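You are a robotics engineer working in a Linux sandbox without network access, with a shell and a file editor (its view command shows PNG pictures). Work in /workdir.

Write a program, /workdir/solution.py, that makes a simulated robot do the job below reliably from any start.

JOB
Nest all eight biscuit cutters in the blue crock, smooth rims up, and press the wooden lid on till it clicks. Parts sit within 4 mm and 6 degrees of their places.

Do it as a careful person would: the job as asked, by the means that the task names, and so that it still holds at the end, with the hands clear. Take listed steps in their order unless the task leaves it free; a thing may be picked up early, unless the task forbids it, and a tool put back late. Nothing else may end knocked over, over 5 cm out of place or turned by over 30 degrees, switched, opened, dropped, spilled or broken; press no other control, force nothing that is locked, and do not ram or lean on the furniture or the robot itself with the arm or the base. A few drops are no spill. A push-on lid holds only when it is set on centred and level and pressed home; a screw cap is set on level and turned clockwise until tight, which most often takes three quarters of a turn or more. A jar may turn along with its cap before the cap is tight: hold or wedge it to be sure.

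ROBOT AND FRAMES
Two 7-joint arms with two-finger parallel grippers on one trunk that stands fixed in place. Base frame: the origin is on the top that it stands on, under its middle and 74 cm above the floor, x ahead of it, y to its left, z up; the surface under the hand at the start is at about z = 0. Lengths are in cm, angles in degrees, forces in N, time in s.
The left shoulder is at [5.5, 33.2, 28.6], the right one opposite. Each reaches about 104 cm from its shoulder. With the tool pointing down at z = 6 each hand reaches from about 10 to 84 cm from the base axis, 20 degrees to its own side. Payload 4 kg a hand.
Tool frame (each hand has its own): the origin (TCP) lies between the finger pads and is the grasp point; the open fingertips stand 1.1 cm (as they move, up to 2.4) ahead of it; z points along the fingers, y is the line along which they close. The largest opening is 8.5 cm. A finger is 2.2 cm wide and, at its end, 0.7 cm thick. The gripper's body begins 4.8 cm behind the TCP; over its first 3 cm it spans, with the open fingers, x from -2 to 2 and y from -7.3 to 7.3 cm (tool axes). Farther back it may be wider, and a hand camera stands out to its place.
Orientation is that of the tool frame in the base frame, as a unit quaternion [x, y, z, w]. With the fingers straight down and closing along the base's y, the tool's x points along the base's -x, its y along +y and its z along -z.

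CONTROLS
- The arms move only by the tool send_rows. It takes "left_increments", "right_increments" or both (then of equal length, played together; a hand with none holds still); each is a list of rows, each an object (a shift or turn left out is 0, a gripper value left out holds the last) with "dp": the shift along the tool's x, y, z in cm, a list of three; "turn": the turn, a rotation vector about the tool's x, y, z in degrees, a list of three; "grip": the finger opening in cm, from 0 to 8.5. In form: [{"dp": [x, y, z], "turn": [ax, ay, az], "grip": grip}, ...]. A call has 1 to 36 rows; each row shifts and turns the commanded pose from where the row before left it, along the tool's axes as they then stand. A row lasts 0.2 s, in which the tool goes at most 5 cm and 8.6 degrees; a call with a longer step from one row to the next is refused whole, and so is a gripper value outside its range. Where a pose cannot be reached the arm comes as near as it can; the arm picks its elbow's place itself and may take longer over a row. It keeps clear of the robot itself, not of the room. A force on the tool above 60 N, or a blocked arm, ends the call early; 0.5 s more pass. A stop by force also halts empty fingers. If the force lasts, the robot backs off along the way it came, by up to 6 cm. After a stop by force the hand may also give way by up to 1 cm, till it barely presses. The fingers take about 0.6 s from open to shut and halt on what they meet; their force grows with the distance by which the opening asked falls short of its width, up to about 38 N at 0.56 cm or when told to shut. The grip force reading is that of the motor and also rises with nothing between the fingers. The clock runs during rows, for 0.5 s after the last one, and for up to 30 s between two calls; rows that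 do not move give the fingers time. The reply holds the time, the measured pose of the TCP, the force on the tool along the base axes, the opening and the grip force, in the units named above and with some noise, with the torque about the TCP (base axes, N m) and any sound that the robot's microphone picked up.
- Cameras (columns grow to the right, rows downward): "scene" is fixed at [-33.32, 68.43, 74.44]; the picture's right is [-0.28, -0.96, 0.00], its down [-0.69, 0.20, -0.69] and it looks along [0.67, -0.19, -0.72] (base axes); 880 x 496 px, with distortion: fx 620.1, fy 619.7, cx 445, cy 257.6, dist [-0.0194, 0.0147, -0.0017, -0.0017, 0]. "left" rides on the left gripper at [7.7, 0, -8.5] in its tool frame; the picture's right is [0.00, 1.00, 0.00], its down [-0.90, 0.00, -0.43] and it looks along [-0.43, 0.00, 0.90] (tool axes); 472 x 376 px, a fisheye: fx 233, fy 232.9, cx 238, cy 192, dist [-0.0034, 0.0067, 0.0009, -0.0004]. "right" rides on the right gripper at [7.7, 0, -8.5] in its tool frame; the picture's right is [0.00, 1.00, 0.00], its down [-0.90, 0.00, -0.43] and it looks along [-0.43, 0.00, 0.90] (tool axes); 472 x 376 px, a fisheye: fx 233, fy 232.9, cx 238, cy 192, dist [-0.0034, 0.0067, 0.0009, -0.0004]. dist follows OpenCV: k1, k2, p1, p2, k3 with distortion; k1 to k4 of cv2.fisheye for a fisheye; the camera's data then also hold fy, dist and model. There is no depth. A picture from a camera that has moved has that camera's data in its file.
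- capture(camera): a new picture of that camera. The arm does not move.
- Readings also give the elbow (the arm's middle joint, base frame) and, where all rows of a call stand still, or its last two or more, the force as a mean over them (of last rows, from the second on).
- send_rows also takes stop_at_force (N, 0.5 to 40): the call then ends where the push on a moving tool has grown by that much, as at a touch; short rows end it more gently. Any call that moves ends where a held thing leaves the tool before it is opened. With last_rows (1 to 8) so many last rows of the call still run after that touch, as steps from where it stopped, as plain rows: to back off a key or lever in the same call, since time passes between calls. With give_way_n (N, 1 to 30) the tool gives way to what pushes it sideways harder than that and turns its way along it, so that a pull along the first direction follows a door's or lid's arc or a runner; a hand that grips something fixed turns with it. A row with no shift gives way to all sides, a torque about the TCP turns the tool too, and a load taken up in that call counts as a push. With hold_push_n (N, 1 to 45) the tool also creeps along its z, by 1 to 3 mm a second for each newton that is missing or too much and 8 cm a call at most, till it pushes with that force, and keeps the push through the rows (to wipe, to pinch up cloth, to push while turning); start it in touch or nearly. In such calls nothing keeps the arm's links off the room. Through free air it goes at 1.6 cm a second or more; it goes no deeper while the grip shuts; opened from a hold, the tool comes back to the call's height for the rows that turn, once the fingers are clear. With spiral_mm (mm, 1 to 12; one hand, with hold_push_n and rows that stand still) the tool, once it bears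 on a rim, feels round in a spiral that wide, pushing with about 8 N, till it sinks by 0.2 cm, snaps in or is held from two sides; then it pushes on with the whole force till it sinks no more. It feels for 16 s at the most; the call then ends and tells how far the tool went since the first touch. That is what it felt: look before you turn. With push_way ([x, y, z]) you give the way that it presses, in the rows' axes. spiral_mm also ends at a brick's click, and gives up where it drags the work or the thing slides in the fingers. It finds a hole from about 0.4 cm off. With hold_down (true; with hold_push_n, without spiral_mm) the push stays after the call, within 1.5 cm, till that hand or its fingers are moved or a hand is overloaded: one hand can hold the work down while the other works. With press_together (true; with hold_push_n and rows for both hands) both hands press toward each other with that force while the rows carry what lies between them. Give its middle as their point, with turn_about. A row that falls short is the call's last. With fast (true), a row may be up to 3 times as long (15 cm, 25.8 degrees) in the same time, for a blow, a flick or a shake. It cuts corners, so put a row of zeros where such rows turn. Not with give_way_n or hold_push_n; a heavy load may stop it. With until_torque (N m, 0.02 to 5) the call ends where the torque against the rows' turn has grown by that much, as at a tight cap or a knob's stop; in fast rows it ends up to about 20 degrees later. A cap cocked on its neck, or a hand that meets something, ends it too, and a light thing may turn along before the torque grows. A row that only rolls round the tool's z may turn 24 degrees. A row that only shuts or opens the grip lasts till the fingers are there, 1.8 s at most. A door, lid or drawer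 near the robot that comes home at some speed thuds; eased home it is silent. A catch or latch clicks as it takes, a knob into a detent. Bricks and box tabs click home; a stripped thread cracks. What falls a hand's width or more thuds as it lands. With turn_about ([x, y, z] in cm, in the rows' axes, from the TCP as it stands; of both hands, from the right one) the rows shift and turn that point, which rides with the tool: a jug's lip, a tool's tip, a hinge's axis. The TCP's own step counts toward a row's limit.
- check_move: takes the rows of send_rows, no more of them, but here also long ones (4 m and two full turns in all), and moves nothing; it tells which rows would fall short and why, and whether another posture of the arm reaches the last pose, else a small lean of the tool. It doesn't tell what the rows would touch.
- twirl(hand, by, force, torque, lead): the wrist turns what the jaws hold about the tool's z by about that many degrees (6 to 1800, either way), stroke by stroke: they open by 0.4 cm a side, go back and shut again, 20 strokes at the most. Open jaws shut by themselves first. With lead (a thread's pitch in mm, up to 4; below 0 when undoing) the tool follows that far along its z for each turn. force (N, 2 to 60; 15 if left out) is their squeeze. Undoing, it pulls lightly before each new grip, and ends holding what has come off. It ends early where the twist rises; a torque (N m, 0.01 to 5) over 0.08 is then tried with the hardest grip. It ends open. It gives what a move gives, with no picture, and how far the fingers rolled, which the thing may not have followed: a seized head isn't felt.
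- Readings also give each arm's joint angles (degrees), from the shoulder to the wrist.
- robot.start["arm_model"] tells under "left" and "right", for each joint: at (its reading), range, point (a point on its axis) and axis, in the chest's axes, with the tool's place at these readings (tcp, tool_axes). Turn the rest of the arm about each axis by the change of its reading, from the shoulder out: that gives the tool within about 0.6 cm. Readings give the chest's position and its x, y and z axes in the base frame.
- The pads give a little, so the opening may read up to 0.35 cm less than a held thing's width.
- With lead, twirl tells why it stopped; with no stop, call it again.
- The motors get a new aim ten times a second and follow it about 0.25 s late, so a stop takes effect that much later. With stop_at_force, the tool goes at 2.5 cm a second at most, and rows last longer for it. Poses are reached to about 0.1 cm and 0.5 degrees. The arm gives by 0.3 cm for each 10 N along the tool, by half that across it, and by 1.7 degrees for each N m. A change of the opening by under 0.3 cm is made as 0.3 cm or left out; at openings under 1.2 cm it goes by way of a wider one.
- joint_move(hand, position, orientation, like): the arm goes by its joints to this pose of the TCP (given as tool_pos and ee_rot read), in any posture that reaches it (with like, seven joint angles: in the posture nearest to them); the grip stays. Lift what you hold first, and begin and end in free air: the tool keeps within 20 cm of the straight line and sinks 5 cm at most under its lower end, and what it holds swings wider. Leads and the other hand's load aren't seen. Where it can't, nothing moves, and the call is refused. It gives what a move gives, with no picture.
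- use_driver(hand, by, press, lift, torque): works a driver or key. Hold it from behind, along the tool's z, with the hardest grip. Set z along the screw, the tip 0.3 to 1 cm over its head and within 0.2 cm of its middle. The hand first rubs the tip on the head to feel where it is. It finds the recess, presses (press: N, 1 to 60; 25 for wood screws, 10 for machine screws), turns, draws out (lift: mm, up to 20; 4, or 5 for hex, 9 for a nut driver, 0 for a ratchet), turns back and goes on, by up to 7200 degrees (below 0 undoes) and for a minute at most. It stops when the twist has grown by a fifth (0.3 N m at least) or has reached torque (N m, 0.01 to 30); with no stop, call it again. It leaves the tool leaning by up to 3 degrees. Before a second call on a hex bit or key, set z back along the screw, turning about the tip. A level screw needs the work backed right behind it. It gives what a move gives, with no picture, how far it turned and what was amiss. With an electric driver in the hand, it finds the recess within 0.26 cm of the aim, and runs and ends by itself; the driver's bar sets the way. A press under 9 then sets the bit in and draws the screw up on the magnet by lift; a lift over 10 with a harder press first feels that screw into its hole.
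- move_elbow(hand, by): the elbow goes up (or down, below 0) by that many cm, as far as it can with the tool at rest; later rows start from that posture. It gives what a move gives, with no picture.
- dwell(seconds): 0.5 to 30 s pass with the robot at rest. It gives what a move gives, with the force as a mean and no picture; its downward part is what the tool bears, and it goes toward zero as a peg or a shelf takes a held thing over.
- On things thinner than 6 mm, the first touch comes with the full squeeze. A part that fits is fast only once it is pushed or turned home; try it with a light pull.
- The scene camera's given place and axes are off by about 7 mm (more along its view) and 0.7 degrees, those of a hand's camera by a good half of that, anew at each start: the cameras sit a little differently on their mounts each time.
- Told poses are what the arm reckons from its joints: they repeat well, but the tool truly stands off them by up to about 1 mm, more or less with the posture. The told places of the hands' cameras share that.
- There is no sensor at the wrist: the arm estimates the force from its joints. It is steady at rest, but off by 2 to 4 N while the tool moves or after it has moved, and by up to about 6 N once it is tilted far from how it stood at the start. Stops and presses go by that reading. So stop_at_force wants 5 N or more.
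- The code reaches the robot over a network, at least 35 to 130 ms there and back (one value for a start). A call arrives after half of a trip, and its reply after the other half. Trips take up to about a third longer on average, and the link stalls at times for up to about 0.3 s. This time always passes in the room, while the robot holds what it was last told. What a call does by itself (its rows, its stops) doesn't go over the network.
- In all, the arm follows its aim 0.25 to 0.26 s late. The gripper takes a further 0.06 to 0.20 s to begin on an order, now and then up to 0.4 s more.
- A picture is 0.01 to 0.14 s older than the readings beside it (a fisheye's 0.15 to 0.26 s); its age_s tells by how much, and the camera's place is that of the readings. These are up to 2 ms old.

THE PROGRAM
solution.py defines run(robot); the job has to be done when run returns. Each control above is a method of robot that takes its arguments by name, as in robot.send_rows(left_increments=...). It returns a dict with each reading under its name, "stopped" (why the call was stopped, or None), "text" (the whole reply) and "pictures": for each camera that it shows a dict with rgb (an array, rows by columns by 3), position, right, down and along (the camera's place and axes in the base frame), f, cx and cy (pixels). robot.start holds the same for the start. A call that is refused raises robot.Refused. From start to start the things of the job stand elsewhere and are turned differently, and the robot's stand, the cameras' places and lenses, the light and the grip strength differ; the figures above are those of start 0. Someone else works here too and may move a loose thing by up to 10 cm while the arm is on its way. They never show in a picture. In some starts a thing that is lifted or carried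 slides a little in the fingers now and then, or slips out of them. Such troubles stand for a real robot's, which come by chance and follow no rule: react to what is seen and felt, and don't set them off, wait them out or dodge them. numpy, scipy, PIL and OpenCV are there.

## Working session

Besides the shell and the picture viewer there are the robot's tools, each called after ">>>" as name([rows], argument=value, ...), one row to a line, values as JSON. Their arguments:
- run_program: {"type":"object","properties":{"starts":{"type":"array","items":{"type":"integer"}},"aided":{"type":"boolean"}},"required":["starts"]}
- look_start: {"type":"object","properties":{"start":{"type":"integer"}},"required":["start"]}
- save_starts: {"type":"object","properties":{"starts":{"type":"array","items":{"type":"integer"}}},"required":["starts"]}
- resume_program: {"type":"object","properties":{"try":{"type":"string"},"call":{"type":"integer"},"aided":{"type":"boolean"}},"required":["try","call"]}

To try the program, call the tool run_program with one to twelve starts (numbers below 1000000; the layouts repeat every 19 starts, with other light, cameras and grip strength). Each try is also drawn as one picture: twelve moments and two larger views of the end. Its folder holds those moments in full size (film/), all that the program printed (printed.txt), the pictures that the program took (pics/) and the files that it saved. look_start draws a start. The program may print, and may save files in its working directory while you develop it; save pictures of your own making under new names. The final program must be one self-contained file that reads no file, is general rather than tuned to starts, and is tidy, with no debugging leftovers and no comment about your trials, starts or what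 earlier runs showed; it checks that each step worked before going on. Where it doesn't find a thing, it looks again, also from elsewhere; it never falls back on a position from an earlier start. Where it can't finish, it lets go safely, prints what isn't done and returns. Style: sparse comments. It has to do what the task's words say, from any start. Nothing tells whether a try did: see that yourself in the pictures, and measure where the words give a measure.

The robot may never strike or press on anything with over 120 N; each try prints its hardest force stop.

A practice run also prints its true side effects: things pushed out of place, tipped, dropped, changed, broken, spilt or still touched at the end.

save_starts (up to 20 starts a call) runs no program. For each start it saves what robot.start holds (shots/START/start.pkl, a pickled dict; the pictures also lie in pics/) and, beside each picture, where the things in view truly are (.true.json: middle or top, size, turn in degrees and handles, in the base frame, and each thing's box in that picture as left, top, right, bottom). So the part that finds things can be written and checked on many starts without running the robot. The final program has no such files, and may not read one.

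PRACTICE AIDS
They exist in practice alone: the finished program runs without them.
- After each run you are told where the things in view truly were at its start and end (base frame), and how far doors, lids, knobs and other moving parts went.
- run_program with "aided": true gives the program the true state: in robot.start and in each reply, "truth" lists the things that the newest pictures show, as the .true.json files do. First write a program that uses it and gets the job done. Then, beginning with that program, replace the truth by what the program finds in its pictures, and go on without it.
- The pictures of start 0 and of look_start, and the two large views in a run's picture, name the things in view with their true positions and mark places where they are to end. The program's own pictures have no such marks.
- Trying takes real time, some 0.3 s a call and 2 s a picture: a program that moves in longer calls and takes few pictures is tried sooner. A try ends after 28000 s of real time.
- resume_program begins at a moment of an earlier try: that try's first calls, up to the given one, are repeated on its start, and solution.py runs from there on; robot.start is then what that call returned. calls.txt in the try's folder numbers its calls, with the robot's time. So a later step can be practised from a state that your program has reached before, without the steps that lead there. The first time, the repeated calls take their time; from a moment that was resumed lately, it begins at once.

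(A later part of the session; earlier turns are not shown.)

```bash
cd /workdir; cat src/c_see.py src/d_arm.py
```

```text
# ---------------------------------------------------------------- seeing
# A thing's anchor is the centre of its plainest circle.

TABLE_RGB = np.array([160.0, 140.0, 112.0], np.float32)
# hue in shade and in light, hue tolerance and least saturation, in a picture balanced on the table's colour
COLOURS = {'teal': (-148, -148, 17, 0.20), 'green': (135, 142, 34, 0.17), 'yellow': (82, 84, 11, 0.33),
           'orange': (50, 63, 10, 0.33), 'red': (31, 33, 15, 0.30), 'pink': (2, -8, 22, 0.15),
           'purple': (-64, -68, 30, 0.14), 'crock': (-120, -120, 15, 0.17), 'lid': (50, 50, 14, 0.22)}
BEAD, FLUTE = 0.12, 0.8
ANCHOR_HEIGHT = {**dict.fromkeys(CUTTERS, CUTTER_HEIGHT - 0.08), 'crock': 3.6, 'lid': 1.2}
# the corners of each thing's section, as radius and height over the anchor
PROFILES = {name: np.array([(r, -0.03), (r - 0.05, -ANCHOR_HEIGHT[name])]) for name, r in CUTTERS.items()}
PROFILES['crock'] = np.array([(5.1, -0.1), (5.2, -0.6), (4.75, 0.8)])
PROFILES['lid'] = np.array([(5.25, 0.0), (5.25, -1.2), (5.1, 0.2)])


class View:
    """A picture of a hand's fisheye camera. The mount corrects the camera's told place and axes."""

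    def __init__(self, picture, mount, gain=1.0):
        self.lens, self.found = picture, set()
        self.told = np.array(picture['position']), np.array([picture[k] for k in ('right', 'down', 'along')]).T
        self.remount(mount)
        self.rgb = picture['rgb'].astype(np.float32) * gain
        smooth = cv2.GaussianBlur(self.rgb, (0, 0), 0.7)
        red, green, blue = np.log(smooth + 10).transpose(2, 0, 1)
        a, b = (red - green) / 2 ** 0.5, (red + green - 2 * blue) / 6 ** 0.5
        hue, saturation, value = np.degrees(np.arctan2(b - 0.1, a - 0.04)), np.hypot(a - 0.04, b - 0.1), smooth.max(2)
        self.like = {}
        for name, (dark, light, tolerance, least) in COLOURS.items():
            off = abs((hue - dark - (light - dark) * ramp(value, 30, 130) + 180) % 360 - 180)
            self.like[name] = ramp(off, 1.4 * tolerance, 0.7 * tolerance) * ramp(saturation, 0.75 * least, 1.2 * least)
        self.table = (b > np.interp(value, [40, 100, 190], [0.21, 0.15, 0.065])) & (b < 0.42) & (abs(a - 0.42 * b) < 0.055)
        self.like['white'] = ramp(np.hypot(a - 0.01, b - 0.02), 0.17, 0.1) * ramp(value, 60, 100) * ~self.table

    def remount(self, mount):
        self.position, self.axes = mounted(*self.told, mount)

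    def project(self, points):
        seen = ((points - self.position) @ self.axes).astype(np.float32)
        across = np.hypot(seen[..., 0], seen[..., 1]) + 1e-6
        angle = np.arctan2(across, seen[..., 2])
        scale = angle * np.polyval(np.float32([*self.lens['dist'][::-1], 1]), np.minimum(angle, 1.4) ** 2) / across
        focal, centre = np.float32([[self.lens['f'], self.lens['fy']], [self.lens['cx'], self.lens['cy']]])
        return seen[..., :2] * scale[..., None] * focal + centre

    @staticmethod
    def read(image, pixels):
        rows = pixels.reshape(len(pixels), -1, 2)
        return cv2.remap(image, rows, None, cv2.INTER_LINEAR).reshape(pixels.shape[:-1] + image.shape[2:])

    def sample(self, image, points):
        return self.read(image, self.project(points))

    def balance(self):
        """The gains that give the table, the commonest colour ahead of the robot, its standard colour."""
        top = self.sample(self.rgb, lattice(np.arange(12, 56.0), np.arange(-8, 40.0), [0.0])).reshape(-1, 3)
        top = np.log(top[top.min(1) > 25])
        tint = top - top[:, 1:2]
        alike = np.linalg.norm(tint[:, None] - tint, axis=-1) < 0.06
        table = alike[alike.sum(1).argmax()]
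        return TABLE_RGB / np.exp(np.median(tint[table], 0) + np.median(top[table, 1]))

    def edge(self, points, across, reach):
        """The contrast across the edge at these points, their pixels, and a step outward."""
        pixels = self.project(points)
        step = unit(self.project(points + 0.1 * across) - pixels) * np.float32(reach)
        contrast = np.linalg.norm(self.read(self.rgb, pixels - step) - self.read(self.rgb, pixels + step), axis=-1)
        return contrast / (contrast + 40), pixels, step

    def support(self, name, anchors, axes, reach=1.2, nested=False):
        """How plainly each edge of the thing shows, all round, for each anchor and axis."""
        outward = ring(axes, 64)
        anchors, axes, found = anchors[:, None], axes[..., None, :], []
        rim = anchors + (RADIUS[name] - BEAD) * outward
        across = unit(np.cross(rim - self.position, np.cross(axes, outward)))
        if name in CUTTERS:
            colour = self.sample(self.like[name], rim)
            found += [colour * self.edge(rim + side * BEAD * across, across, reach)[0] for side in (1, -1)]
        if not nested:
            lean = np.stack([dot(outward, across), dot(axes, across)], -1)
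            corner = PROFILES[name][(lean @ PROFILES[name].T).argmax(-1)]
            contrast, pixels, step = self.edge(anchors + corner[..., :1] * outward + corner[..., 1:] * axes, across, reach)
            inside, outside = (self.read(self.like[name], pixels + side * 2.5 * step) for side in (-1, 1))
            found.append(contrast * inside * (1 - outside))
        return np.stack(found, -1)

    def fit(self, name, anchor, axis=UP, spread=1.0, hinge=None, nested=False):
        """Fits the thing's edges near the anchor; given a hinge, it may also be tilted about that line."""
        ray = unit(anchor - self.position)
        pixel = np.linalg.norm(anchor - self.position) / self.lens['f']
        size = RADIUS[name] / pixel
        moves = np.vstack([ring(ray, 4)[:2], ray * self.lens['f'] / size]) * pixel
        step = max(spread / pixel / 7, 1.0)
        steps = lattice(np.arange(-7, 8), np.arange(-7, 8), [0], [0]).reshape(-1, 4)
        near = lattice(*[[0, -1, 1]] * 3, [0] if hinge is None else [0, -1, 1]).reshape(-1, 4)
        for _ in range(40):
            anchors = anchor + step * steps[:, :3] @ moves
            axes = axis if hinge is None else unit(axis + np.outer(step * steps[:, 3] / size, np.cross(hinge, axis)))
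            best = self.support(name, anchors, axes, max(0.8 * step, 1.0), nested).mean((1, 2)).argmax()
            anchor, axis = anchors[best], axis if hinge is None else axes[best]
            if best == 0 or steps is not near:
                step *= 0.5
            steps = near
            if step < 0.06:
                break
        support = self.support(name, anchor[None], axis, nested=nested)[0]
        return Fit(anchor, axis, float(support.mean()), float((support.max(1) > 0.2).mean()))

    def has(self, name, anchor, axis=UP, within=0.3, least=0.2):
        """Whether the thing shows where it is due."""
        fit, ray = self.fit(name, anchor, axis, 0.6), unit(anchor - self.position)
        depth = (fit.anchor - anchor) @ ray
        return fit.score > least and abs(depth) < 4 * within and np.linalg.norm(fit.anchor - anchor - depth * ray) < within

    def at_height(self, point, height):
        """The point on the same line of sight at that height."""
        return self.position + (point - self.position) * (height - self.position[2]) / (point[2] - self.position[2])

    def shows(self, point):
        column, row = self.project(point)
        return 10 < column < self.rgb.shape[1] - 10 and 10 < row < self.rgb.shape[0] - 50

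    def guesses(self, name, count):
        """The places where the picture has most of a ring or disc of the thing's colour and size."""
        cell = 0.3
        places = lattice(np.arange(-5, 85, cell), np.arange(-35, 95, cell), [ANCHOR_HEIGHT[name]])[:, :, 0]
        from_middle = np.linalg.norm(lattice(*[np.arange(-24, 25) * cell] * 2), axis=-1) - RADIUS[name]
        body = (from_middle < 0) & (from_middle > (-0.6 if name in CUTTERS else -1.2))
        halo = (from_middle > 0.8) & (from_middle < 1.8)
        score = cv2.filter2D(self.sample(self.like[name], places), -1, body / body.sum() - 0.8 * halo / halo.sum())
        peaks = (score == ndimage.maximum_filter(score, 13)) & (score > 0.15)
        return places[peaks][np.argsort(-score[peaks])[:count]]

    def find(self, name, expected=None):
        """The thing standing on the table, or None. Away from where it is expected it has to show more plainly."""
        def standing(guess, least_score, least_cover):
            if apart(guess, self.position) > 1.6 * (self.position[2] - guess[2]):
                return None
            fit = self.fit(name, guess)
            anchor = self.at_height(fit.anchor, ANCHOR_HEIGHT[name])
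            seen, due = (np.linalg.norm(point - self.position) for point in (fit.anchor, anchor))
            size_error = (RADIUS[name] / seen - RADIUS[name] / due) * self.lens['f']
            if fit.score > least_score and fit.cover > least_cover and abs(size_error + 0.5) < 1.2 + 0.04 * RADIUS[name] * self.lens['f'] / due:
                return Fit(anchor, UP, fit.score, fit.cover)
            return None

        plain = 0.5 if name in CUTTERS and name != 'white' else 0.43
        fits = [standing(expected, 0.28, 0.5)] if expected is not None and self.shows(expected) else []
        if not any(fit and fit.score > plain for fit in fits):
            fits += [standing(guess, plain, 0.75) for guess in self.guesses(name, 2)]
        return max(filter(None, fits), key=lambda fit: fit.score, default=None)

    def blobs(self, name, places):
        """The connected parts of this grid of places that have the thing's colour, as arrays of places."""
        mask = np.uint8(self.sample(self.like[name], places) > 0.3)
        for operation in (cv2.MORPH_CLOSE, cv2.MORPH_OPEN):
            mask = cv2.morphologyEx(mask, operation, np.ones((3, 3)))
        labels, count = ndimage.label(mask)
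        return [places[labels == label + 1] for label in range(count)]

    def patches(self, name, walls):
        """The middles of the patches on the table that have the thing's colour and about its size."""
        cell = 0.15
        places = lattice(np.arange(-2, walls[0], cell), np.arange(-35, walls[1], cell), [2.0])[:, :, 0]
        found = []
        for blob in self.blobs(name, places):
            middle, radius = cv2.minEnclosingCircle(np.float32(blob[:, :2]))
            if (len(blob) * cell ** 2 > 1.5 * RADIUS[name] and 0.7 * RADIUS[name] < radius < 1.5 * RADIUS[name] + 2.5
                    and apart(np.array(middle), self.position) < 1.3 * self.position[2]):
                found.append(np.array([*middle, 2.0]))
        return sorted(found, key=lambda middle: apart(middle, self.position))

    def outline(self, name, point):
        """The normals of planes through the camera that touch the thing's patch at this point all round."""
        ray = point - self.position
        outward = ring(unit(ray), 36)
        places = point + lattice(*[np.arange(-12, 12, 0.07)] * 2) @ outward[[0, 9]]
        blobs = self.blobs(name, places)
        if not blobs:
            return np.empty((0, 3))
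        blob = max(blobs, key=lambda blob: np.exp(-dot(blob - point, blob - point) / (RADIUS[name] + 2) ** 2).sum())
        reach = ((blob - point) @ outward.T).max(0) - 0.04
        return unit(outward - np.outer(reach, ray) / (ray @ ray))

    def fluting(self, name, centre, facing):
        """How strongly flutes show along the visible part of a circle on the cutter's wall, near the end that faces so."""
        count = int(2 * np.pi * RADIUS[name] / 0.1)
        outward = ring(facing, count)
        wall = centre + (RADIUS[name] - BEAD) * outward
        shade = np.log(self.sample(self.rgb, wall) + 10)
        shade -= ndimage.gaussian_filter1d(shade, 3, 0, mode='wrap')
        wave = np.exp(2j * np.pi * round(0.1 * count / FLUTE) * np.arange(count) / count)
        strength = np.linalg.norm(ndimage.gaussian_filter1d(shade * wave[:, None], 8, 0, mode='wrap'), axis=-1)
        eye = unit(self.position - wall)
        return strength[(dot(eye, outward) > 0.3) | (eye @ facing > 0.3)]

    def bare_table(self):
        table = cv2.morphologyEx(np.uint8(self.table), cv2.MORPH_OPEN, np.ones((3, 3)))
        patches = ndimage.label(table)[0]
        return np.float32(np.bincount(patches.ravel(), table.ravel())[patches] > 1500)

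    def table_edges(self):
        """How far ahead and to the left the picture shows the table to end in a long straight edge."""
        xs, ys = np.arange(10, 100, 0.25), np.arange(0, 110, 0.25)
        table = self.sample(self.bare_table(), lattice(xs, ys, [0.0]))[..., 0] > 0.5
        edges = []
        for ends in ((table * xs[:, None]).max(0), (table * ys).max(1)):
            straight = (abs(ends[:, None] - ends) < 0.3).sum(1) > 40
            edges.append((ends * straight).max())
        return np.array(edges)

    def skyline(self):
        """For each cell of the map, the least height at which the table can be seen past it."""
        levels = MAP_Z[MAP_Z < 30]
        clear = self.sample(self.bare_table(), lattice(MAP_X, MAP_Y, levels)) > 0.9
        clear[..., -1] = True
        return levels[clear.argmax(-1)]


@dataclass
class Fit:
    anchor: np.ndarray
    axis: np.ndarray
    score: float
    cover: float


def middle_of(name, anchor, axis):
    return anchor + (HEIGHT[name] / 2 - ANCHOR_HEIGHT[name]) * axis


def envelope(name, fit):
    """The upright cylinder round a thing: x, y, radius and top."""
    x, y, z = middle_of(name, fit.anchor, fit.axis)
    lean, half = np.hypot(*fit.axis[:2]), HEIGHT[name] / 2
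    return x, y, np.hypot(RADIUS[name], half * lean), z + RADIUS[name] * lean + half * abs(fit.axis[2])


def locate(name, views, patch):
    """How the thing lies, by its outlines in these views of a patch; None if they are not the thing's."""
    outlines = [view.outline(name, patch) for view in views]
    if sum(len(outline) > 0 for outline in outlines) < 2:
        return None
    normals = np.vstack(outlines)
    offsets = np.concatenate([outline @ view.position for outline, view in zip(outlines, views)])

    def gaps(x):
        along = normals @ unit(x[3:])
        corners = np.stack([np.sqrt(1.0001 - along ** 2), along], 1) @ PROFILES[name].T
        return np.append(normals @ x[:3] + corners.max(1) - offsets, x[3:] @ x[3:] - 1)

    starts = [UP] + (list(unit(ring(UP, 8)[:4] + 0.2 * UP)) if name in CUTTERS else [])
    tries = [least_squares(gaps, [*patch, *axis], loss='soft_l1', f_scale=0.2) for axis in starts]
    tries = [least_squares(gaps, result.x, loss='cauchy', f_scale=0.08) for result in tries]
    best = min(tries, key=lambda result: result.cost)
    axis, cover = unit(best.x[3:]), (abs(best.fun) < 0.2).mean()
    middle = middle_of(name, best.x[:3], axis)
    if cover < 0.58 or apart(middle, patch) > RADIUS[name] + 4 or not 0.8 < middle[2] < 10:
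        return None
    if abs(axis[2]) > 0.97 and abs(middle[2] - HEIGHT[name] / 2) < 0.5:
        axis, middle[2] = np.sign(axis[2]) * UP, HEIGHT[name] / 2
    elif abs(axis[2]) < 0.15 and abs(middle[2] - RADIUS[name]) < 0.5:
        axis, middle[2] = unit(axis * [1, 1, 0]), RADIUS[name]
    if name in CUTTERS:
        ahead, behind = (np.median(np.concatenate([view.fluting(name, middle + 1.4 * end, end) for view in views]))
                         if end[2] > -0.8 else 0.065 for end in (axis, -axis))
        axis = axis if ahead < behind else -axis
    else:
        axis = axis * np.sign(axis[2] + 1e-9)
    return Fit(middle - middle_of(name, 0, axis), axis, 1.0, cover)


def mounted(position, axes, mount):
    return position + axes @ mount[:3], axes @ Rotation.from_rotvec(mount[3:], degrees=True).as_matrix()


@dataclass
class Sighting:
    side: str
    position: np.ndarray
    axes: np.ndarray
    ray: np.ndarray
    height: float
    landmark: int


def sighted(sightings, mount):
    """Where the lines of sight meet the heights of their things."""
    positions, axes = mounted(np.array([s.position for s in sightings]), np.array([s.axes for s in sightings]), mount)
    rays = np.einsum('nij,nj->ni', axes, [s.ray for s in sightings])
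    return positions + rays * (([s.height for s in sightings] - positions[:, 2]) / rays[:, 2])[:, None]


class Scene:
    """What the pictures have shown: the things' places, the walls, the clutter and the cameras' mounts."""

    def __init__(self, pictures):
        self.mounts = {side: np.zeros(6) for side in SIGN}
        self.gains = {side: View(pictures[side], self.mounts[side]).balance() for side in SIGN}
        self.calibrated, self.charted = set(), {side: [] for side in SIGN}
        self.latest, self.sightings = {}, []
        self.fallen, self.lost = {}, {}
        self.landmarks = itertools.count()
        self.touched = set()
        self.walls = np.array([55.0, 38.0])
        self.skyline = np.full((len(MAP_X), len(MAP_Y)), 28.0)

    def place(self, name):
        sighting = self.latest.get(name)
        return sighted([sighting], self.mounts[sighting.side])[0] if sighting else None

    def knows(self, name):
        return name in self.latest or name in self.fallen

    def last_known(self, name):
        if name in self.fallen:
            return self.fallen[name].anchor
        return self.place(name) if name in self.latest else self.lost.get(name)

    def lose(self, name, near):
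        """Forgets where the thing is, but for a point to begin the search at."""
        self.lost[name] = np.array([*near[:2], ANCHOR_HEIGHT[name]])
        self.latest.pop(name, None)
        self.fallen.pop(name, None)

    def study(self, side, picture, names):
        """Looks in the picture for these things standing on the table."""
        view = View(picture, self.mounts[side], self.gains[side])
        for name in names:
            before = self.place(name)
            fit = view.find(name, self.last_known(name))
            if fit is None:
                continue
            doubt = 0.4 if side in self.calibrated else 3.0
            unmoved = before is not None and name not in self.touched and apart(before, fit.anchor) < doubt
            landmark = self.latest[name].landmark if unmoved else next(self.landmarks)
            ray = unit(fit.anchor - view.position)
            self.latest[name] = Sighting(side, *view.told, ray @ view.axes, ANCHOR_HEIGHT[name], landmark)
            self.touched.discard(name)
            view.found.add(name)
            if fit.cover > 0.9 and ray[2] < -0.6:
                self.sightings.append(self.latest[name])
        if side in self.calibrated:
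            self.calibrate(side)
        self.chart(side, view)
        return view

    def calibrate(self, side):
        """Finds the mount with which the sightings of each landmark agree. Returns whether there are enough."""
        sightings = [s for s in self.sightings if s.side == side]
        group = np.unique([s.landmark for s in sightings], return_inverse=True)[1]
        if len(sightings) - len(set(group)) < 4:
            return False
        rays = np.array([s.axes @ s.ray for s in sightings])
        weights = -rays[:, 2] / (0.03 + 0.0012 * np.array([s.position[2] for s in sightings]))

        def errors(mount):
            places = sighted(sightings, mount)[:, :2]
            means = np.stack([np.bincount(group, p * weights ** 2) / np.bincount(group, weights ** 2) for p in places.T], 1)
            return np.concatenate([((places - means[group]) * weights[:, None]).ravel(), mount / 0.6])

        self.mounts[side] = least_squares(errors, self.mounts[side], loss='soft_l1').x
        if side not in self.calibrated:
            self.calibrated.add(side)
            for view in self.charted[side]:
                self.chart(side, view)
        return True

    def chart(self, side, view):
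        view.remount(self.mounts[side])
        if side not in self.calibrated:
            self.charted[side].append(view)
        if view.position[2] > 22:
            self.walls = np.maximum(self.walls, view.table_edges() - (0.6 if side in self.calibrated else 2.2))
        self.skyline = np.minimum(self.skyline, view.skyline())

    def room(self, limbs, shunned):
        cells = lattice(MAP_X, MAP_Y)
        cylinders = {name: (*self.place(name)[:2], RADIUS[name], HEIGHT[name]) for name in self.latest}
        for x, y, radius, _ in cylinders.values():
            self.skyline[apart(cells, np.array([x, y])) < radius + 2.5] = 0
        cylinders.update({name: envelope(name, fit) for name, fit in self.fallen.items()})
        inside = (cells[..., 0] > 15) & (cells < self.walls - 2).all(-1)
        tops = ndimage.maximum_filter(ndimage.grey_opening(self.skyline * inside, 2), 3)[..., None]
        empty = (MAP_Z > tops) | (tops == 0)
        empty[0, 0, 0] = False
        return Room(*self.walls, ndimage.distance_transform_edt(empty, [1, 1, MAP_Z[1]]), cylinders, limbs, shunned)


# ---------------------------------------------------------------- moving one arm

class Arm:
    def __init__(self, robot, side):
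        self.robot, self.side = robot, side
        self.senses = np.array([SIGN[side], 1] * 3 + [SIGN[side]])
        self.sounds = ''
        self.read(robot.start)
        self.resync()

    def read(self, reply):
        """Takes in the readings. Returns why the call was stopped, or None."""
        self.position = np.array(reply[f'{self.side}_tool_pos'])
        self.axes = Rotation.from_quat(reply[f'{self.side}_ee_rot']).as_matrix()
        self.width = reply[f'{self.side}_width']
        self.joints = reply[f'{self.side}_joint angles'] * self.senses
        self.sounds += str(reply.get('heard', ''))
        return reply['stopped']

    def resync(self):
        """Takes the measured pose for the commanded one."""
        self.aim, self.aim_axes = self.position, self.axes
        yaw = np.degrees(np.arctan2(-self.axes[0, 1], self.axes[1, 1]))
        pitch = np.degrees(np.arctan2(self.axes[2, 0], -self.axes[2, 2]))
        self.pose = unwound(self.side, [*self.position, yaw, pitch], self.joints[6])

    def clicked(self):
        return 'snap' in self.sounds or 'click' in self.sounds

    def limbs(self):
        axes, tcp, wrist, elbow = forward(self.side, self.joints)
        return [(shoulder(self.side), elbow, 6.5), (elbow, wrist, 6.5), (wrist, tcp - 7 * axes[:, 2], 10.0)]

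    def swing(self, pose):
        """Goes to the pose by the joints. A way that is far from straight goes in short legs, lest the arm pick another."""
        start, goal = self.joints, posture(self.side, pose)
        axes, way = forward(self.side, np.linspace(start, goal, 15))[:2]
        plain = (abs(axes[:, 2, 1]).max() < 0.25 and segment_distance(way, way[0], way[-1]).max() < 14
                 and way[:, 2].min() > way[[0, -1], 2].min() - 2.5)
        legs = 1 if plain else int(abs(goal - start).max() / 40) + 1
        for leg in range(1, legs + 1):
            joints, before = start + (goal - start) * leg / legs, (self.axes, self.position, self.joints)
            axes, position = forward(self.side, joints)[:2] if leg < legs else (tool_axes(pose), pose[:3])
            stopped = self.joint_move(axes, position, joints)
            if stopped:
                self.joint_move(*before)
                return stopped
        self.pose, self.aim, self.aim_axes = pose, position, axes
        return self.settle(None)

    def joint_move(self, axes, position, joints):
        stopped = self.read(self.robot.joint_move(hand=self.side, position=position.tolist(), like=(joints * self.senses).tolist(),
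                                                  orientation=Rotation.from_matrix(axes).as_quat().tolist()))
        self.resync()
        return stopped

    def move(self, *waypoints, speed=2.0, **options):
        """Goes straight through the waypoints, easing at each. Returns why it was stopped, or None."""
        poses, last = [], self.pose
        for goal in waypoints:
            change = goal - last
            count = int(np.ceil(max(np.linalg.norm(change[:3]) / speed, np.hypot(*change[3:]) / 6, 0.1))) + 2
            steps = np.minimum(np.minimum(np.arange(count) + 1, count - np.arange(count)), 3)
            poses += list(last + np.outer(steps.cumsum() / steps.sum(), change))
            last = goal
        for first in range(0, len(poses), 36):
            rows = []
            for pose in poses[first:first + 36]:
                axes = tool_axes(pose)
                turn = Rotation.from_matrix(self.aim_axes.T @ axes).as_rotvec(degrees=True)
                rows.append({'dp': ((pose[:3] - self.aim) @ self.aim_axes).tolist(), 'turn': turn.tolist()})
                self.pose, self.aim, self.aim_axes = pose, pose[:3], axes
            stopped = self.settle(self.send(rows, **options))
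            if stopped:
                return stopped
        return None

    def settle(self, stopped):
        if not stopped and np.linalg.norm(self.position - self.aim) > 0.7:
            stopped = f'the {self.side} arm fell short'
        if stopped:
            self.resync()
        return stopped

    def send(self, rows, **options):
        return self.read(self.robot.send_rows(**{f'{self.side}_increments': rows}, **options))

    def grip(self, width):
        self.send([{'grip': float(min(width, MAX_OPENING))}])

    def picture(self):
        self.read(self.robot.dwell(seconds=0.5))
        return self.robot.capture(camera=self.side)['pictures'][self.side]
```

```bash
cd /workdir; sed -n 1,300p src/e_job.py
```

```text
# ---------------------------------------------------------------- the job

YAWS, PITCHES = lattice(np.arange(0, 360, 7.5), np.arange(-50, 51, 10.0)).reshape(-1, 2).T
LEVEL_YAWS = np.unique(YAWS)
PARKED = {'left': [40, 33, 66, 180, 33], 'right': [30, -25, 38, 200, 0]}
SURVEY = [((-6, 7), 17, 120), ((7, 3), 22, 0), ((-2, -8), 17, -120), ((4, 8), 15, -50), ((0, 0), 24, 60)]
# points in the tool frame
CAMERA, IN_VIEW, IN_FULL_VIEW = np.array([(7.7, 0, -8.5), (7, 0, 5.5), (2, 0, 10)])
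SEATED_LID = 3.6
STEEPEST_PITCH = 55
GIRTH = {**{name: 2 * r for name, r in CUTTERS.items()}, 'lid': 2 * KNOB_RADIUS}


@dataclass
class Hold:
    """A thing in the fingers."""
    name: str
    anchor: np.ndarray  # in the tool frame
    pitch: float  # of the tool when the thing is upright
    direct: bool = False  # whether it can go straight into the crock
    seen: np.ndarray = None  # the anchor as the hand's camera sees it

    @property
    def axis(self):
        return tool_axes(np.array([0, 0, 0, 0, self.pitch]))[2]

    @property
    def foot(self):
        return self.anchor - ANCHOR_HEIGHT[self.name] * self.axis

    def balls(self):
        corners = [self.anchor + r * ring(self.axis, 12) + z * self.axis for r, z in PROFILES[self.name][:2]]
        return np.vstack([hand_balls(GIRTH[self.name]), np.pad(np.vstack(corners), ((0, 0), (0, 1)))])


def open_hand(name, spare):
    return hand_balls(min(GIRTH[name] + spare, MAX_OPENING))


def planned_anchor(name, pitch):
    """Where the anchor lies in the tool frame when the fingertips take the top of the thing."""
    sin, cos = np.sin(np.radians(pitch)), np.cos(np.radians(pitch))
    depth = (1.4 if name in CUTTERS else 1.9) - 0.9 * abs(sin)
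    below_top = HEIGHT[name] - ANCHOR_HEIGHT[name]
    return np.stack([-below_top * sin, 0 * sin, fingertip(GIRTH[name]) - depth / cos + below_top * cos], -1)


def viewpoint(side, point, poses):
    """Poses beside these from which the camera sees the point past the fingers."""
    looks = pose_at(side, point, IN_VIEW, poses[..., 3], poses[..., 4])
    looks[..., 2] = np.maximum(looks[..., 2], poses[..., 2] + 3.5)
    return looks


def approach(side, point, poses):
    """The stages of the way down to these poses."""
    return [viewpoint(side, point, poses), raised(poses, 3.5), raised(poses, 1.5), poses]


def nest_poses(side, name, centre, anchor, yaw, pitch):
    """Poses that hold the lid on the crock, or a cutter as deep in it as the fingertips allow."""
    poses = pose_at(side, np.array([*centre[:2], SEATED_LID + ANCHOR_HEIGHT['lid']]), anchor, yaw, pitch)
    if name in CUTTERS:
        lean = np.radians(poses[..., 4])
        poses[..., 2] = CROCK_HEIGHT + 0.25 + fingertip(GIRTH[name]) * np.cos(lean) + 1.1 * abs(np.sin(lean))
    return poses


def righting_grasp(side, name, fit, room):
    """The best grasp of a thing that lies anyhow: its cost, its pose and the pitch that stands the thing up."""
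    yaws = YAWS + np.degrees(np.arctan2(fit.axis[1], fit.axis[0]))
    axis = fit.axis @ tool_axes(np.stack([0 * yaws] * 3 + [yaws, PITCHES], -1))
    upright = np.degrees(np.arctan2(axis[:, 0], -axis[:, 2]))
    points = middle_of(name, fit.anchor, fit.axis) - np.outer(0.6 * np.clip(1.5 * axis[:, 2], -1, 1), fit.axis)
    past_axis = np.interp(abs(axis[:, 2]), [0.3, 0.55], [0.9, 0.3])
    poses = pose_at(side, points, np.outer(fingertip(GIRTH[name]) - past_axis, UP), yaws, PITCHES)
    to_side = np.where(abs(abs(upright) - 90) < STEEPEST_PITCH, 300 + abs(abs(upright) - 90), np.inf)
    cost = np.where(abs(upright) < STEEPEST_PITCH, abs(upright), np.inf if name == 'lid' else to_side)
    cost += np.where(abs(axis[:, 1]) < 0.1, 200 * abs(axis[:, 1]) + abs(PITCHES), np.inf)
    able = np.isfinite(cost)
    if able.any():
        stages = [raised(poses[able], dz) for dz in (headroom(name, fit), 1.5, 0)]
        cost[able] += room.strain(side, stages, open_hand(name, 1.6), [name])
    best = cost.argmin()
    return cost[best], poses[best], upright[best]


def headroom(name, fit):
    """How far the hand has to rise from a grasp of the thing to be clear of it."""
    return envelope(name, fit)[3] - middle_of(name, fit.anchor, fit.axis)[2] + 3


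class Job:
    def __init__(self, robot):
        self.robot = robot
        self.arms = {side: Arm(robot, side) for side in SIGN}
        self.arm, self.hold = None, None
        self.nested, self.closed = [], False
        self.dropped, self.shunned = set(), []
        self.rim_offset = np.zeros(3)
        self.scene_camera = np.array(robot.start['pictures']['scene']['position'])
        self.scene = Scene(robot.start['pictures'])
        for side in SIGN:
            self.scene.study(side, robot.start['pictures'][side], RADIUS)

    @property
    def due(self):
        return next((name for name in CUTTERS if name not in self.nested), 'lid')

    # ------------------------------------------------------------ getting about

    def room(self, alone=False):
        camera = [(self.scene_camera, self.scene_camera, 5.0)]
        limbs = {side: camera + ([] if alone else arm.limbs()) for side, arm in self.arms.items()}
        return self.scene.room(limbs, self.shunned)

    def balls(self, arm):
        return self.hold.balls() if self.hold and arm is self.arm else hand_balls(arm.width)

    def check(self, stopped=None):
        if self.hold and abs(self.arm.width - GIRTH[self.hold.name]) > 0.6:
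            name, self.hold = self.hold.name, None
            self.dropped.add(name)
            self.scene.lose(name, self.arm.position)
            raise Trouble(f'{name} slipped out of the fingers')
        if stopped:
            raise Trouble(stopped)

    def travel(self, goal, arm=None):
        """Goes to the goal, passing high enough for things that have been moved unseen."""
        arm, room = arm or self.arm, self.room()
        room.floor = CROCK_HEIGHT - 0.9
        try:
            for pose in room.route(arm.side, arm.joints, arm.pose, goal, self.balls(arm)):
                self.check(arm.swing(pose))
        except (Trouble, self.robot.Refused):
            self.shunned.append(posture(arm.side, goal))
            raise

    def feel_down(self, goal, speed=0.4, force=6):
        """Lowers the hand gently to the pose. Returns whether it met something on the way."""
        stopped = self.arm.move(goal, speed=speed, stop_at_force=force)
        self.check(None if stopped and 'force' in stopped else stopped)
        return bool(stopped)

    def use(self, side):
        """Gives the table to this arm, with the other one out of its way."""
        if self.arm is self.arms[side]:
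            return
        other = self.arms[OTHER[side]]
        other.grip(3.0)
        self.travel(unwound(other.side, PARKED[other.side]), other)
        self.arm = self.arms[side]
        if side not in self.scene.calibrated:
            self.survey()

    # ------------------------------------------------------------ looking

    def look(self):
        """Takes a picture, and notes what stands on the table."""
        not_standing = {*self.nested, *self.dropped, self.hold and self.hold.name}
        view = self.scene.study(self.arm.side, self.arm.picture(), [name for name in RADIUS if name not in not_standing])
        self.check()
        return view

    def look_over(self, point, height, roll=None, within=40):
        """Takes a picture with the camera as nearly over the point as the arm can bring it, if it can."""
        arm = self.arm
        rolls = np.arange(-135, 136, 45) if roll is None else [roll]
        dx, dy, dz, rolls = lattice(np.arange(-30, 31, 5), np.arange(-30, 31, 5), [0, 6], rolls).reshape(-1, 4).T
        poses = np.stack([point[0] + dx, point[1] + dy, height + dz, 0 * dx, 0 * dx], 1)
        poses[:, 3] = posture(arm.side, poses)[:, 6] - rolls
        off = apart(poses[:, :3] + 5 * tool_axes(poses)[..., 0], point)
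        cost = np.where(off < within, 4 * off + 4 * dz + 0.05 * abs(rolls - arm.joints[6]), np.inf)
        cost += self.room().strain(arm.side, [poses], self.balls(arm))
        if not np.isfinite(cost.min()):
            return None
        self.travel(poses[cost.argmin()])
        return self.look()

    def survey(self):
        """Looks the table over from several sides, which also shows how the camera sits on the hand."""
        side = self.arm.side
        self.arm.grip(MAX_OPENING)
        middle = np.mean([self.scene.place(name)[:2] for name in self.scene.latest] or [self.scene.walls - 30], 0)
        turn = 1 if self.arm.joints[6] > 0 else -1
        for count, (shift, height, roll) in enumerate(SURVEY):
            self.look_over(middle + shift, height, roll * turn)
            if count >= 2 and self.scene.calibrate(side):
                return

    def search(self, name):
        """Looks for a thing where it was last, then all over the table, if need be with the other arm."""
        def known():
            return self.scene.knows(name) or name in self.nested

        hints = [point for point in (self.scene.last_known(name), self.scene.place('crock')) if point is not None]
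        first = self.arm.side if self.arm else 'left' if self.scene.walls[1] > 60 else 'right'
        for side in [first] if self.hold else [first, OTHER[first]]:
            self.use(side)
            if not self.hold:
                self.arm.grip(MAX_OPENING)
            far, left = self.scene.walls
            spots = lattice(np.linspace(15, far - 16, 3), np.linspace(left - 54, left - 12, 3)).reshape(-1, 2)
            examined = []
            for spot in hints + list(spots[np.argsort(apart(spots, self.arm.position))]):
                view = None if known() else self.look_over(spot, 20, within=18)
                if not view or name == 'crock':
                    continue
                in_crock = [] if self.nested_rim(view, name) is None else [self.scene.place('crock')]
                for patch in in_crock + view.patches(name, self.scene.walls):
                    if not known() and all(apart(patch, other) > 4 for other in examined):
                        examined.append(patch)
                        self.examine(name, patch)
            if known():
                return
        raise Trouble(f'{name} is not to be seen')

    def look_round(self, point):
        """Pictures of the point from three sides."""
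        arm, views = self.arm, []
        room = self.room()
        room.cylinders['unknown'] = (*point[:2], 7.0, 8.0)
        poses = pose_at(arm.side, point, IN_FULL_VIEW, YAWS, PITCHES)
        poses = np.vstack([poses, raised(poses, 3)])
        eyes = unit(poses[:, :3] + tool_axes(poses) @ CAMERA - point)
        strain = room.strain(arm.side, [poses], self.balls(arm)) + 100 * abs(eyes[:, 2] - 0.87) + 2 * poses[:, 2] + 0.5 * abs(poses[:, 4])
        for _ in range(3):
            cost = strain + 0.05 * abs(poses[:, 3] - arm.pose[3])
            if np.isfinite(cost.min()):
                self.travel(poses[cost.argmin()])
                views.append(self.look())
                strain = strain + 300 * np.maximum(eyes @ eyes[cost.argmin()] - 0.75, 0)
        return views

    def examine(self, name, patch):
        """Makes out how the thing lies, if this patch of colour is the thing."""
        views = self.look_round(patch)
        if len(views) < 2 or self.scene.knows(name) or self.confirm_nested(name, views):
            return
        fit = locate(name, views, patch)
        if fit is None:
            return
        self.scene.lose(name, fit.anchor)
        if fit.axis[2] == 1:
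            self.dropped.discard(name)
            if name in self.look().found:
                return
        self.dropped.add(name)
        self.scene.fallen[name] = fit

    def nested_rim(self, view, name):
        """How far off the crock's middle the view shows the cutter's smooth rim down in it; None if it does not."""
        level, centre = CROCK_FLOOR + ANCHOR_HEIGHT[name], self.scene.place('crock')
        if name not in CUTTERS or 'crock' not in view.found or np.linalg.norm(centre - view.position) > 28:
            return None
        fit = view.fit(name, np.array([*centre[:2], level]), spread=0.6, nested=True)
        if fit.score < 0.35 or fit.cover < 0.6 or not -0.8 < fit.anchor[2] - level < 0.6:
            return None
        return (view.at_height(fit.anchor, level) - centre) * [1, 1, 0]

    def confirm_nested(self, name, views):
        """Counts the cutter as nested if most of the views show its rim at one place."""
        offsets = [offset for offset in (self.nested_rim(view, name) for view in views) if offset is not None]
        if len(offsets) > len(views) / 2 and np.ptp(offsets, 0).max() < 0.25:
            self.nested.append(name)
            self.rim_offset = np.mean(offsets, 0)
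        return name in self.nested

    def follow_slide(self, view):
        """Corrects the hold if the view shows that the thing has slid in the fingers. Returns whether it has."""
        arm, hold = self.arm, self.hold
        before = view.position + view.axes @ hold.seen
        fit = view.fit(hold.name, before, arm.axes @ hold.axis, 1.2)
        if fit.score < 0.2:
            raise Trouble(f'{hold.name} sits askew in the fingers')
        shift, ray = (fit.anchor - before) @ arm.axes * [1, 0, 1], unit(before - view.position) @ arm.axes
        # Depth shows poorly in a small rim, and worse in one that faces away from the camera.
        depth_doubt = (0.1 + 0.45 / RADIUS[hold.name]) * (2 if hold.pitch < -5 else 1)
        if abs(shift @ ray) < depth_doubt and np.linalg.norm(np.cross(shift, ray)) < 0.13:
            return False
        hold.anchor, hold.seen = hold.anchor + shift, (fit.anchor - view.position) @ view.axes
        if depth_doubt > 0.5 or np.linalg.norm(hold.anchor - planned_anchor(hold.name, hold.pitch)) > 0.6:
            raise Trouble(f'{hold.name} has slid too far in the fingers')
        return True

    # ------------------------------------------------------------ planning

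    def grasps(self, side, name, place, room):
        poses = pose_at(side, place, planned_anchor(name, PITCHES), YAWS, PITCHES)
        return poses, room.strain(side, approach(side, place, poses), open_hand(name, 1.3), [name])

    def nestings(self, side, name, anchor, yaws, pitches, room):
        crock = self.scene.last_known('crock')
        poses = nest_poses(side, name, crock, anchor, yaws, pitches)
        return poses, room.strain(side, approach(side, crock, poses), open_hand(name, 0.8), [name, 'crock'])

    def onward_cost(self, side, name, room):
```

```bash
cd /workdir; sed -n 301,600p src/e_job.py
```

```text
        """For each stance of a grasp, the cost of taking the thing straight into the crock."""
        poses, strain = self.nestings(side, name, planned_anchor(name, PITCHES), YAWS, PITCHES, room)
        strain = strain + 1000 * (abs(PITCHES + 5) > 36) + abs(PITCHES) * (0.3 if name in CUTTERS else 2)
        return np.where(PITCHES[:, None] == PITCHES, strain + 0.05 * abs(poses[:, None, 3] - poses[:, 3]), np.inf).min(1)

    def change_cost(self, side):
        if self.arm is self.arms[side] or not self.arm and side == 'right':
            return 0
        return 40 if side in self.scene.calibrated else 70

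    def choose_arm(self, name, options):
        """Takes the cheapest of the arms' options. Returns it, or None if the arms first had to change over."""
        side = min(options, key=lambda side: options[side][0] + self.change_cost(side))
        if not np.isfinite(options[side][0]):
            self.scene.lose(name, self.scene.last_known(name))
            raise Trouble(f'neither hand can get at {name}')
        if self.arm is self.arms[side]:
            return options[side]
        self.use(side)
        return None

    def standing_grasp(self, side, name, room):
        """The best grasp of a standing thing: its cost, its pose and whether it leads straight into the crock."""
        poses, cost = self.grasps(side, name, self.scene.place(name), room)
        onward = self.onward_cost(side, name, room)
        cost = cost + abs(PITCHES) + np.minimum(onward, 200)
        if self.arm is self.arms[side]:
            cost += 0.05 * abs(poses[:, 3] - self.arm.pose[3])
        best = cost.argmin()
        return cost[best], poses[best], onward[best] < 200

    def free_spots(self, room):
        """Places on the table with room for the held thing, the handiest first."""
        spots = lattice(np.arange(15, room.far_wall - 10, 3), np.arange(-15, room.left_wall - 8, 3), [0]).reshape(-1, 3)
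        gaps = np.min([apart(spots, np.array(c)) - c[2] for c in room.cylinders.values()], 0) - RADIUS[self.hold.name]
        spots = spots[(gaps > 2.5) & (room.clutter_distance(spots) > 7)]
        return spots[np.argsort(apart(spots, self.scene.last_known('crock')) + 0.3 * apart(spots, self.arm.position))]

    def resting_pose(self):
        """Where to stand the held thing, or else lay it on its side, so that the next grasp gets it further."""
        arm, hold, name = self.arm, self.hold, self.hold.name
        room, free_room, options = self.room(), self.room(alone=True), []
        onward = {side: self.onward_cost(side, name, free_room) for side in SIGN}
        upright = abs(hold.pitch) < STEEPEST_PITCH

        def next_cost(side, pose):
            fit = Fit(pose[:3] + tool_axes(pose) @ hold.anchor, tool_axes(pose) @ hold.axis, 1, 1)
            if upright:
                return (self.grasps(side, name, fit.anchor, free_room)[1] + abs(PITCHES) + onward[side]).min()
            return righting_grasp(side, name, fit, free_room)[0]

        pitch = hold.pitch if upright else hold.pitch - 90 * np.sign(hold.pitch)
        height = HEIGHT[name] / 2 if upright else RADIUS[name]
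        for spot in self.free_spots(room):
            poses = pose_at(arm.side, spot + height * UP, middle_of(name, hold.anchor, hold.axis), LEVEL_YAWS, pitch)
            cost = room.strain(arm.side, [poses, raised(poses, 5.5)], open_hand(name, 0.8)) + 0.05 * abs(poses[:, 3] - arm.pose[3])
            able = np.flatnonzero(np.isfinite(cost))
            if len(able):
                for i in [cost.argmin()] if upright else able[::3]:
                    again = min(next_cost(side, poses[i]) + self.change_cost(side) for side in SIGN)
                    options.append((cost[i] + min(again, 1000) + 2 * len(options) * upright, poses[i]))
                if min(option[0] for option in options) < (40 if upright else 250) or len(options) > (25 if upright else 150):
                    break
        if not options:
            raise Trouble(f'no free spot for {name}')
        return min(options, key=lambda option: option[0])[1]

    # ------------------------------------------------------------ handling

    def pick(self, name):
        """Takes up a standing thing, unless a look from near by shows that the plan no longer holds."""
        room = self.room(alone=True)
        choice = self.choose_arm(name, {side: self.standing_grasp(side, name, room) for side in SIGN})
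        if choice is None:
            return
        arm, before, (_, grasp, direct) = self.arm, self.scene.place(name), choice
        arm.grip(GIRTH[name] + 1.3)
        self.travel(viewpoint(arm.side, before, grasp))
        if name not in self.look().found:
            self.scene.lose(name, before)
            return
        place = self.scene.place(name)
        grasp = pose_at(arm.side, place, planned_anchor(name, grasp[4]), *grasp[3:])
        if apart(place, before) > 1.0:
            return
        if not self.room().admits(arm.side, approach(arm.side, place, grasp), hand_balls(arm.width), [name]):
            self.shunned.append(posture(arm.side, grasp))
            return
        self.scene.touched.add(name)
        self.check(arm.move(raised(grasp, 3.5)))
        if not self.look().has(name, place):
            raise Trouble(f'{name} is no longer under the hand')
        self.scene.lose(name, place)
        self.close_in(name, raised(grasp, HEIGHT[name] - 1.0), grasp)
        self.hold = Hold(name, (place - arm.position) @ arm.axes * [1, 0, 1], grasp[4], direct)
        view = self.look()
        if not view.has(name, place, within=0.45):
            self.hold = None
            raise Trouble(f'{name} is not held as it should be')
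        self.hold.seen = (view.fit(name, place).anchor - view.position) @ view.axes
        self.lift()

    def pick_fallen(self, name):
        """Takes up a thing that does not stand on the table, to set it down better."""
        room, fit = self.room(alone=True), self.scene.fallen[name]
        choice = self.choose_arm(name, {side: righting_grasp(side, name, fit, room) for side in SIGN})
        if choice is None:
            return
        arm, (_, grasp, upright) = self.arm, choice
        arm.grip(GIRTH[name] + 1.6)
        self.travel(raised(grasp, headroom(name, fit)))
        self.scene.lose(name, fit.anchor)
        self.close_in(name, raised(grasp, headroom(name, fit) - 0.7), grasp)
        self.hold = Hold(name, (fit.anchor - arm.position) @ arm.axes * [1, 0, 1], upright)
        self.lift()

    def close_in(self, name, above, grasp):
        """Lowers the open fingers round the thing, making good what the arm is off on the way, and shuts them."""
        arm = self.arm
        if self.feel_down(above, 0.5, 8) or self.feel_down(grasp + np.pad((arm.aim - arm.position)[:2], (0, 3)), 0.5, 8):
            raise Trouble(f'the fingers met something on the way to {name}')
        arm.grip(0)
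        if abs(arm.width - GIRTH[name]) > 0.35:
            raise Trouble(f'the fingers missed {name}')

    def lift(self):
        self.check(self.arm.move(raised(self.arm.pose, 3.0), speed=1.5) or self.arm.move(raised(self.arm.pose, 2.5)))

    def line_up(self):
        """Brings the held thing just over the crock. Returns the pose to lower it to and the pose to look from."""
        arm, hold, before = self.arm, self.hold, self.scene.place('crock')
        poses, strain = self.nestings(arm.side, hold.name, hold.anchor, LEVEL_YAWS, hold.pitch, self.room())
        cost = strain + 0.05 * abs(poses[:, 3] - arm.pose[3])
        if not np.isfinite(cost.min()):
            raise Trouble(f'no way into the crock with {hold.name}')
        yaw, lookout = poses[cost.argmin(), 3], viewpoint(arm.side, before, poses[cost.argmin()])
        self.travel(lookout)
        view = self.look()
        if 'crock' not in view.found:
            self.scene.lose('crock', before)
        if 'crock' not in view.found or apart(self.scene.place('crock'), before) > 1.0:
            return None
        self.follow_slide(view)
        centre = self.hole(view)

        def foot_at(height):
            return pose_at(arm.side, np.array([*centre[:2], height]), hold.foot, yaw, hold.pitch)

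        self.scene.touched.add('crock')
        self.check(arm.move(foot_at(6.5)))
        view = self.look()
        if hold.name in CUTTERS and not view.has('crock', self.scene.place('crock'), within=0.7, least=0.1):
            return None
        self.follow_slide(view)
        self.check(arm.move(foot_at(5.05)))
        miss = np.pad((centre - arm.position - arm.axes @ hold.foot)[:2], (0, 3))
        self.check(arm.move(foot_at(4.7) + miss, speed=0.5))
        return nest_poses(arm.side, hold.name, centre, hold.anchor, yaw, hold.pitch) + miss, lookout

    def hole(self, view):
        """Where the held thing goes in: by the innermost rim, with a slight pull toward the crock's middle."""
        centre = self.scene.place('crock')
        if self.hold.name == 'lid' or not self.nested:
            return centre
        offset = self.nested_rim(view, self.nested[-1])
        offset = self.rim_offset if offset is None else offset
        return centre + offset * max(0.5, 1 - 0.04 / (np.linalg.norm(offset) + 1e-6))

    def let_go(self, rise=3.5):
        """Opens the fingers a little and draws them straight up. Returns why that was stopped, or None."""
        name, self.hold = self.hold.name, None
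        self.scene.lose(name, self.arm.position)
        self.arm.grip(GIRTH[name] + 0.8)
        return self.arm.move(raised(self.arm.pose, 1.5), raised(self.arm.pose, rise), speed=1.0)

    def nest(self, goal, lookout):
        name = self.hold.name
        if self.feel_down(goal) and self.arm.position[2] > goal[2] + 0.3:
            raise Trouble(f'{name} met a rim')
        self.dropped.add(name)
        self.check(self.let_go() or self.arm.move(lookout))
        if not self.confirm_nested(name, [self.look()]):
            raise Trouble(f'{name} is not seen in its place')

    def close(self, goal):
        arm = self.arm
        arm.sounds = ''
        if not self.feel_down(raised(goal, -1.0), 0.3) or arm.position[2] > goal[2] + 0.55:
            raise Trouble('the lid does not sit in the crock')
        anchor = self.hold.anchor
        if self.follow_slide(self.look()) and abs(self.hold.anchor[0] - anchor[0]) > 0.2:
            raise Trouble('the lid has slid off the middle')
        for force in (20, 30, 40):
            if not arm.clicked():
                arm.send([{}] * 5, hold_push_n=force, push_way=(-UP @ arm.axes).tolist())
                arm.resync()
        if not arm.clicked():
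            raise Trouble('the lid did not click')
        self.closed = True
        self.let_go(rise=5.5)

    def set_down(self):
        """Puts the held thing on a free spot of the table, unless a look shows that the spot is taken."""
        arm, goal = self.arm, self.resting_pose()
        self.travel(raised(goal, 5.5))
        self.look()
        if not self.room().admits(arm.side, [goal], open_hand(self.hold.name, 0.8)):
            return
        self.feel_down(raised(goal, -0.9))
        if arm.position[2] > goal[2] + 1.8:
            self.shunned.append(posture(arm.side, goal))
            raise Trouble(f'{self.hold.name} met something over the table')
        self.check(self.let_go())

    def back_off(self):
        """Lifts the hand clear after a trouble. What it holds is then to be taken afresh."""
        arm = self.arm
        if self.hold:
            self.hold.direct = False
        if arm and arm.position[2] < 10:
            if not self.hold:
                arm.grip(arm.width + 0.8)
            arm.move(raised(arm.pose, 11 - arm.position[2]), speed=1.0)

    # ------------------------------------------------------------ the whole

    def step(self):
        name = self.due
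        if not self.scene.knows('crock'):
            self.search('crock')
        elif self.hold and self.hold.direct:
            lined_up = self.line_up()
            if lined_up and name in CUTTERS:
                self.nest(*lined_up)
            elif lined_up:
                self.close(lined_up[0])
        elif self.hold:
            self.set_down()
        elif not self.scene.knows(name):
            self.search(name)
        elif name in self.scene.fallen:
            self.pick_fallen(name)
        else:
            self.pick(name)

    def work(self):
        steps = troubles = progress = 0
        while not self.closed and steps < 60 and troubles < 12:
            steps += 1
            try:
                self.step()
            except (Trouble, self.robot.Refused) as trouble:
                print('Trying again:', trouble)
                troubles += 1
                with suppress(self.robot.Refused):
                    self.back_off()
            if len(self.nested) > progress:
                steps, troubles, progress = 0, 0, len(self.nested)
                self.shunned.clear()
        if self.closed:
            self.finish()
        else:
            self.give_up()

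    def finish(self):
        """Draws the hand back, and checks that the lid has stayed on."""
        seated = Fit(np.array([*self.scene.place('crock')[:2], SEATED_LID + ANCHOR_HEIGHT['lid']]), UP, 1, 1)
        self.scene.fallen['lid'], view = seated, None
        with suppress(Trouble, self.robot.Refused):
            view = self.look_over(seated.anchor, 16)
        if view and view.has('lid', seated.anchor, within=0.4):
            print('All eight cutters are nested and the lid has clicked home.')
        else:
            print('The lid has clicked, but the last picture does not show it seated.')

    def give_up(self):
        with suppress(Trouble, self.robot.Refused):
            if self.hold:
                self.set_down()
        with suppress(Trouble, self.robot.Refused):
            if self.hold:
                self.feel_down(raised(self.arm.pose, 1.5 - self.arm.pose[2]))
                self.let_go()
        missing = [name for name in CUTTERS if name not in self.nested]
        print('Not done: the lid is not on' + (f', and these cutters are not nested: {", ".join(missing)}.' if missing else '.'))


def run(robot):
    Job(robot).work()
```

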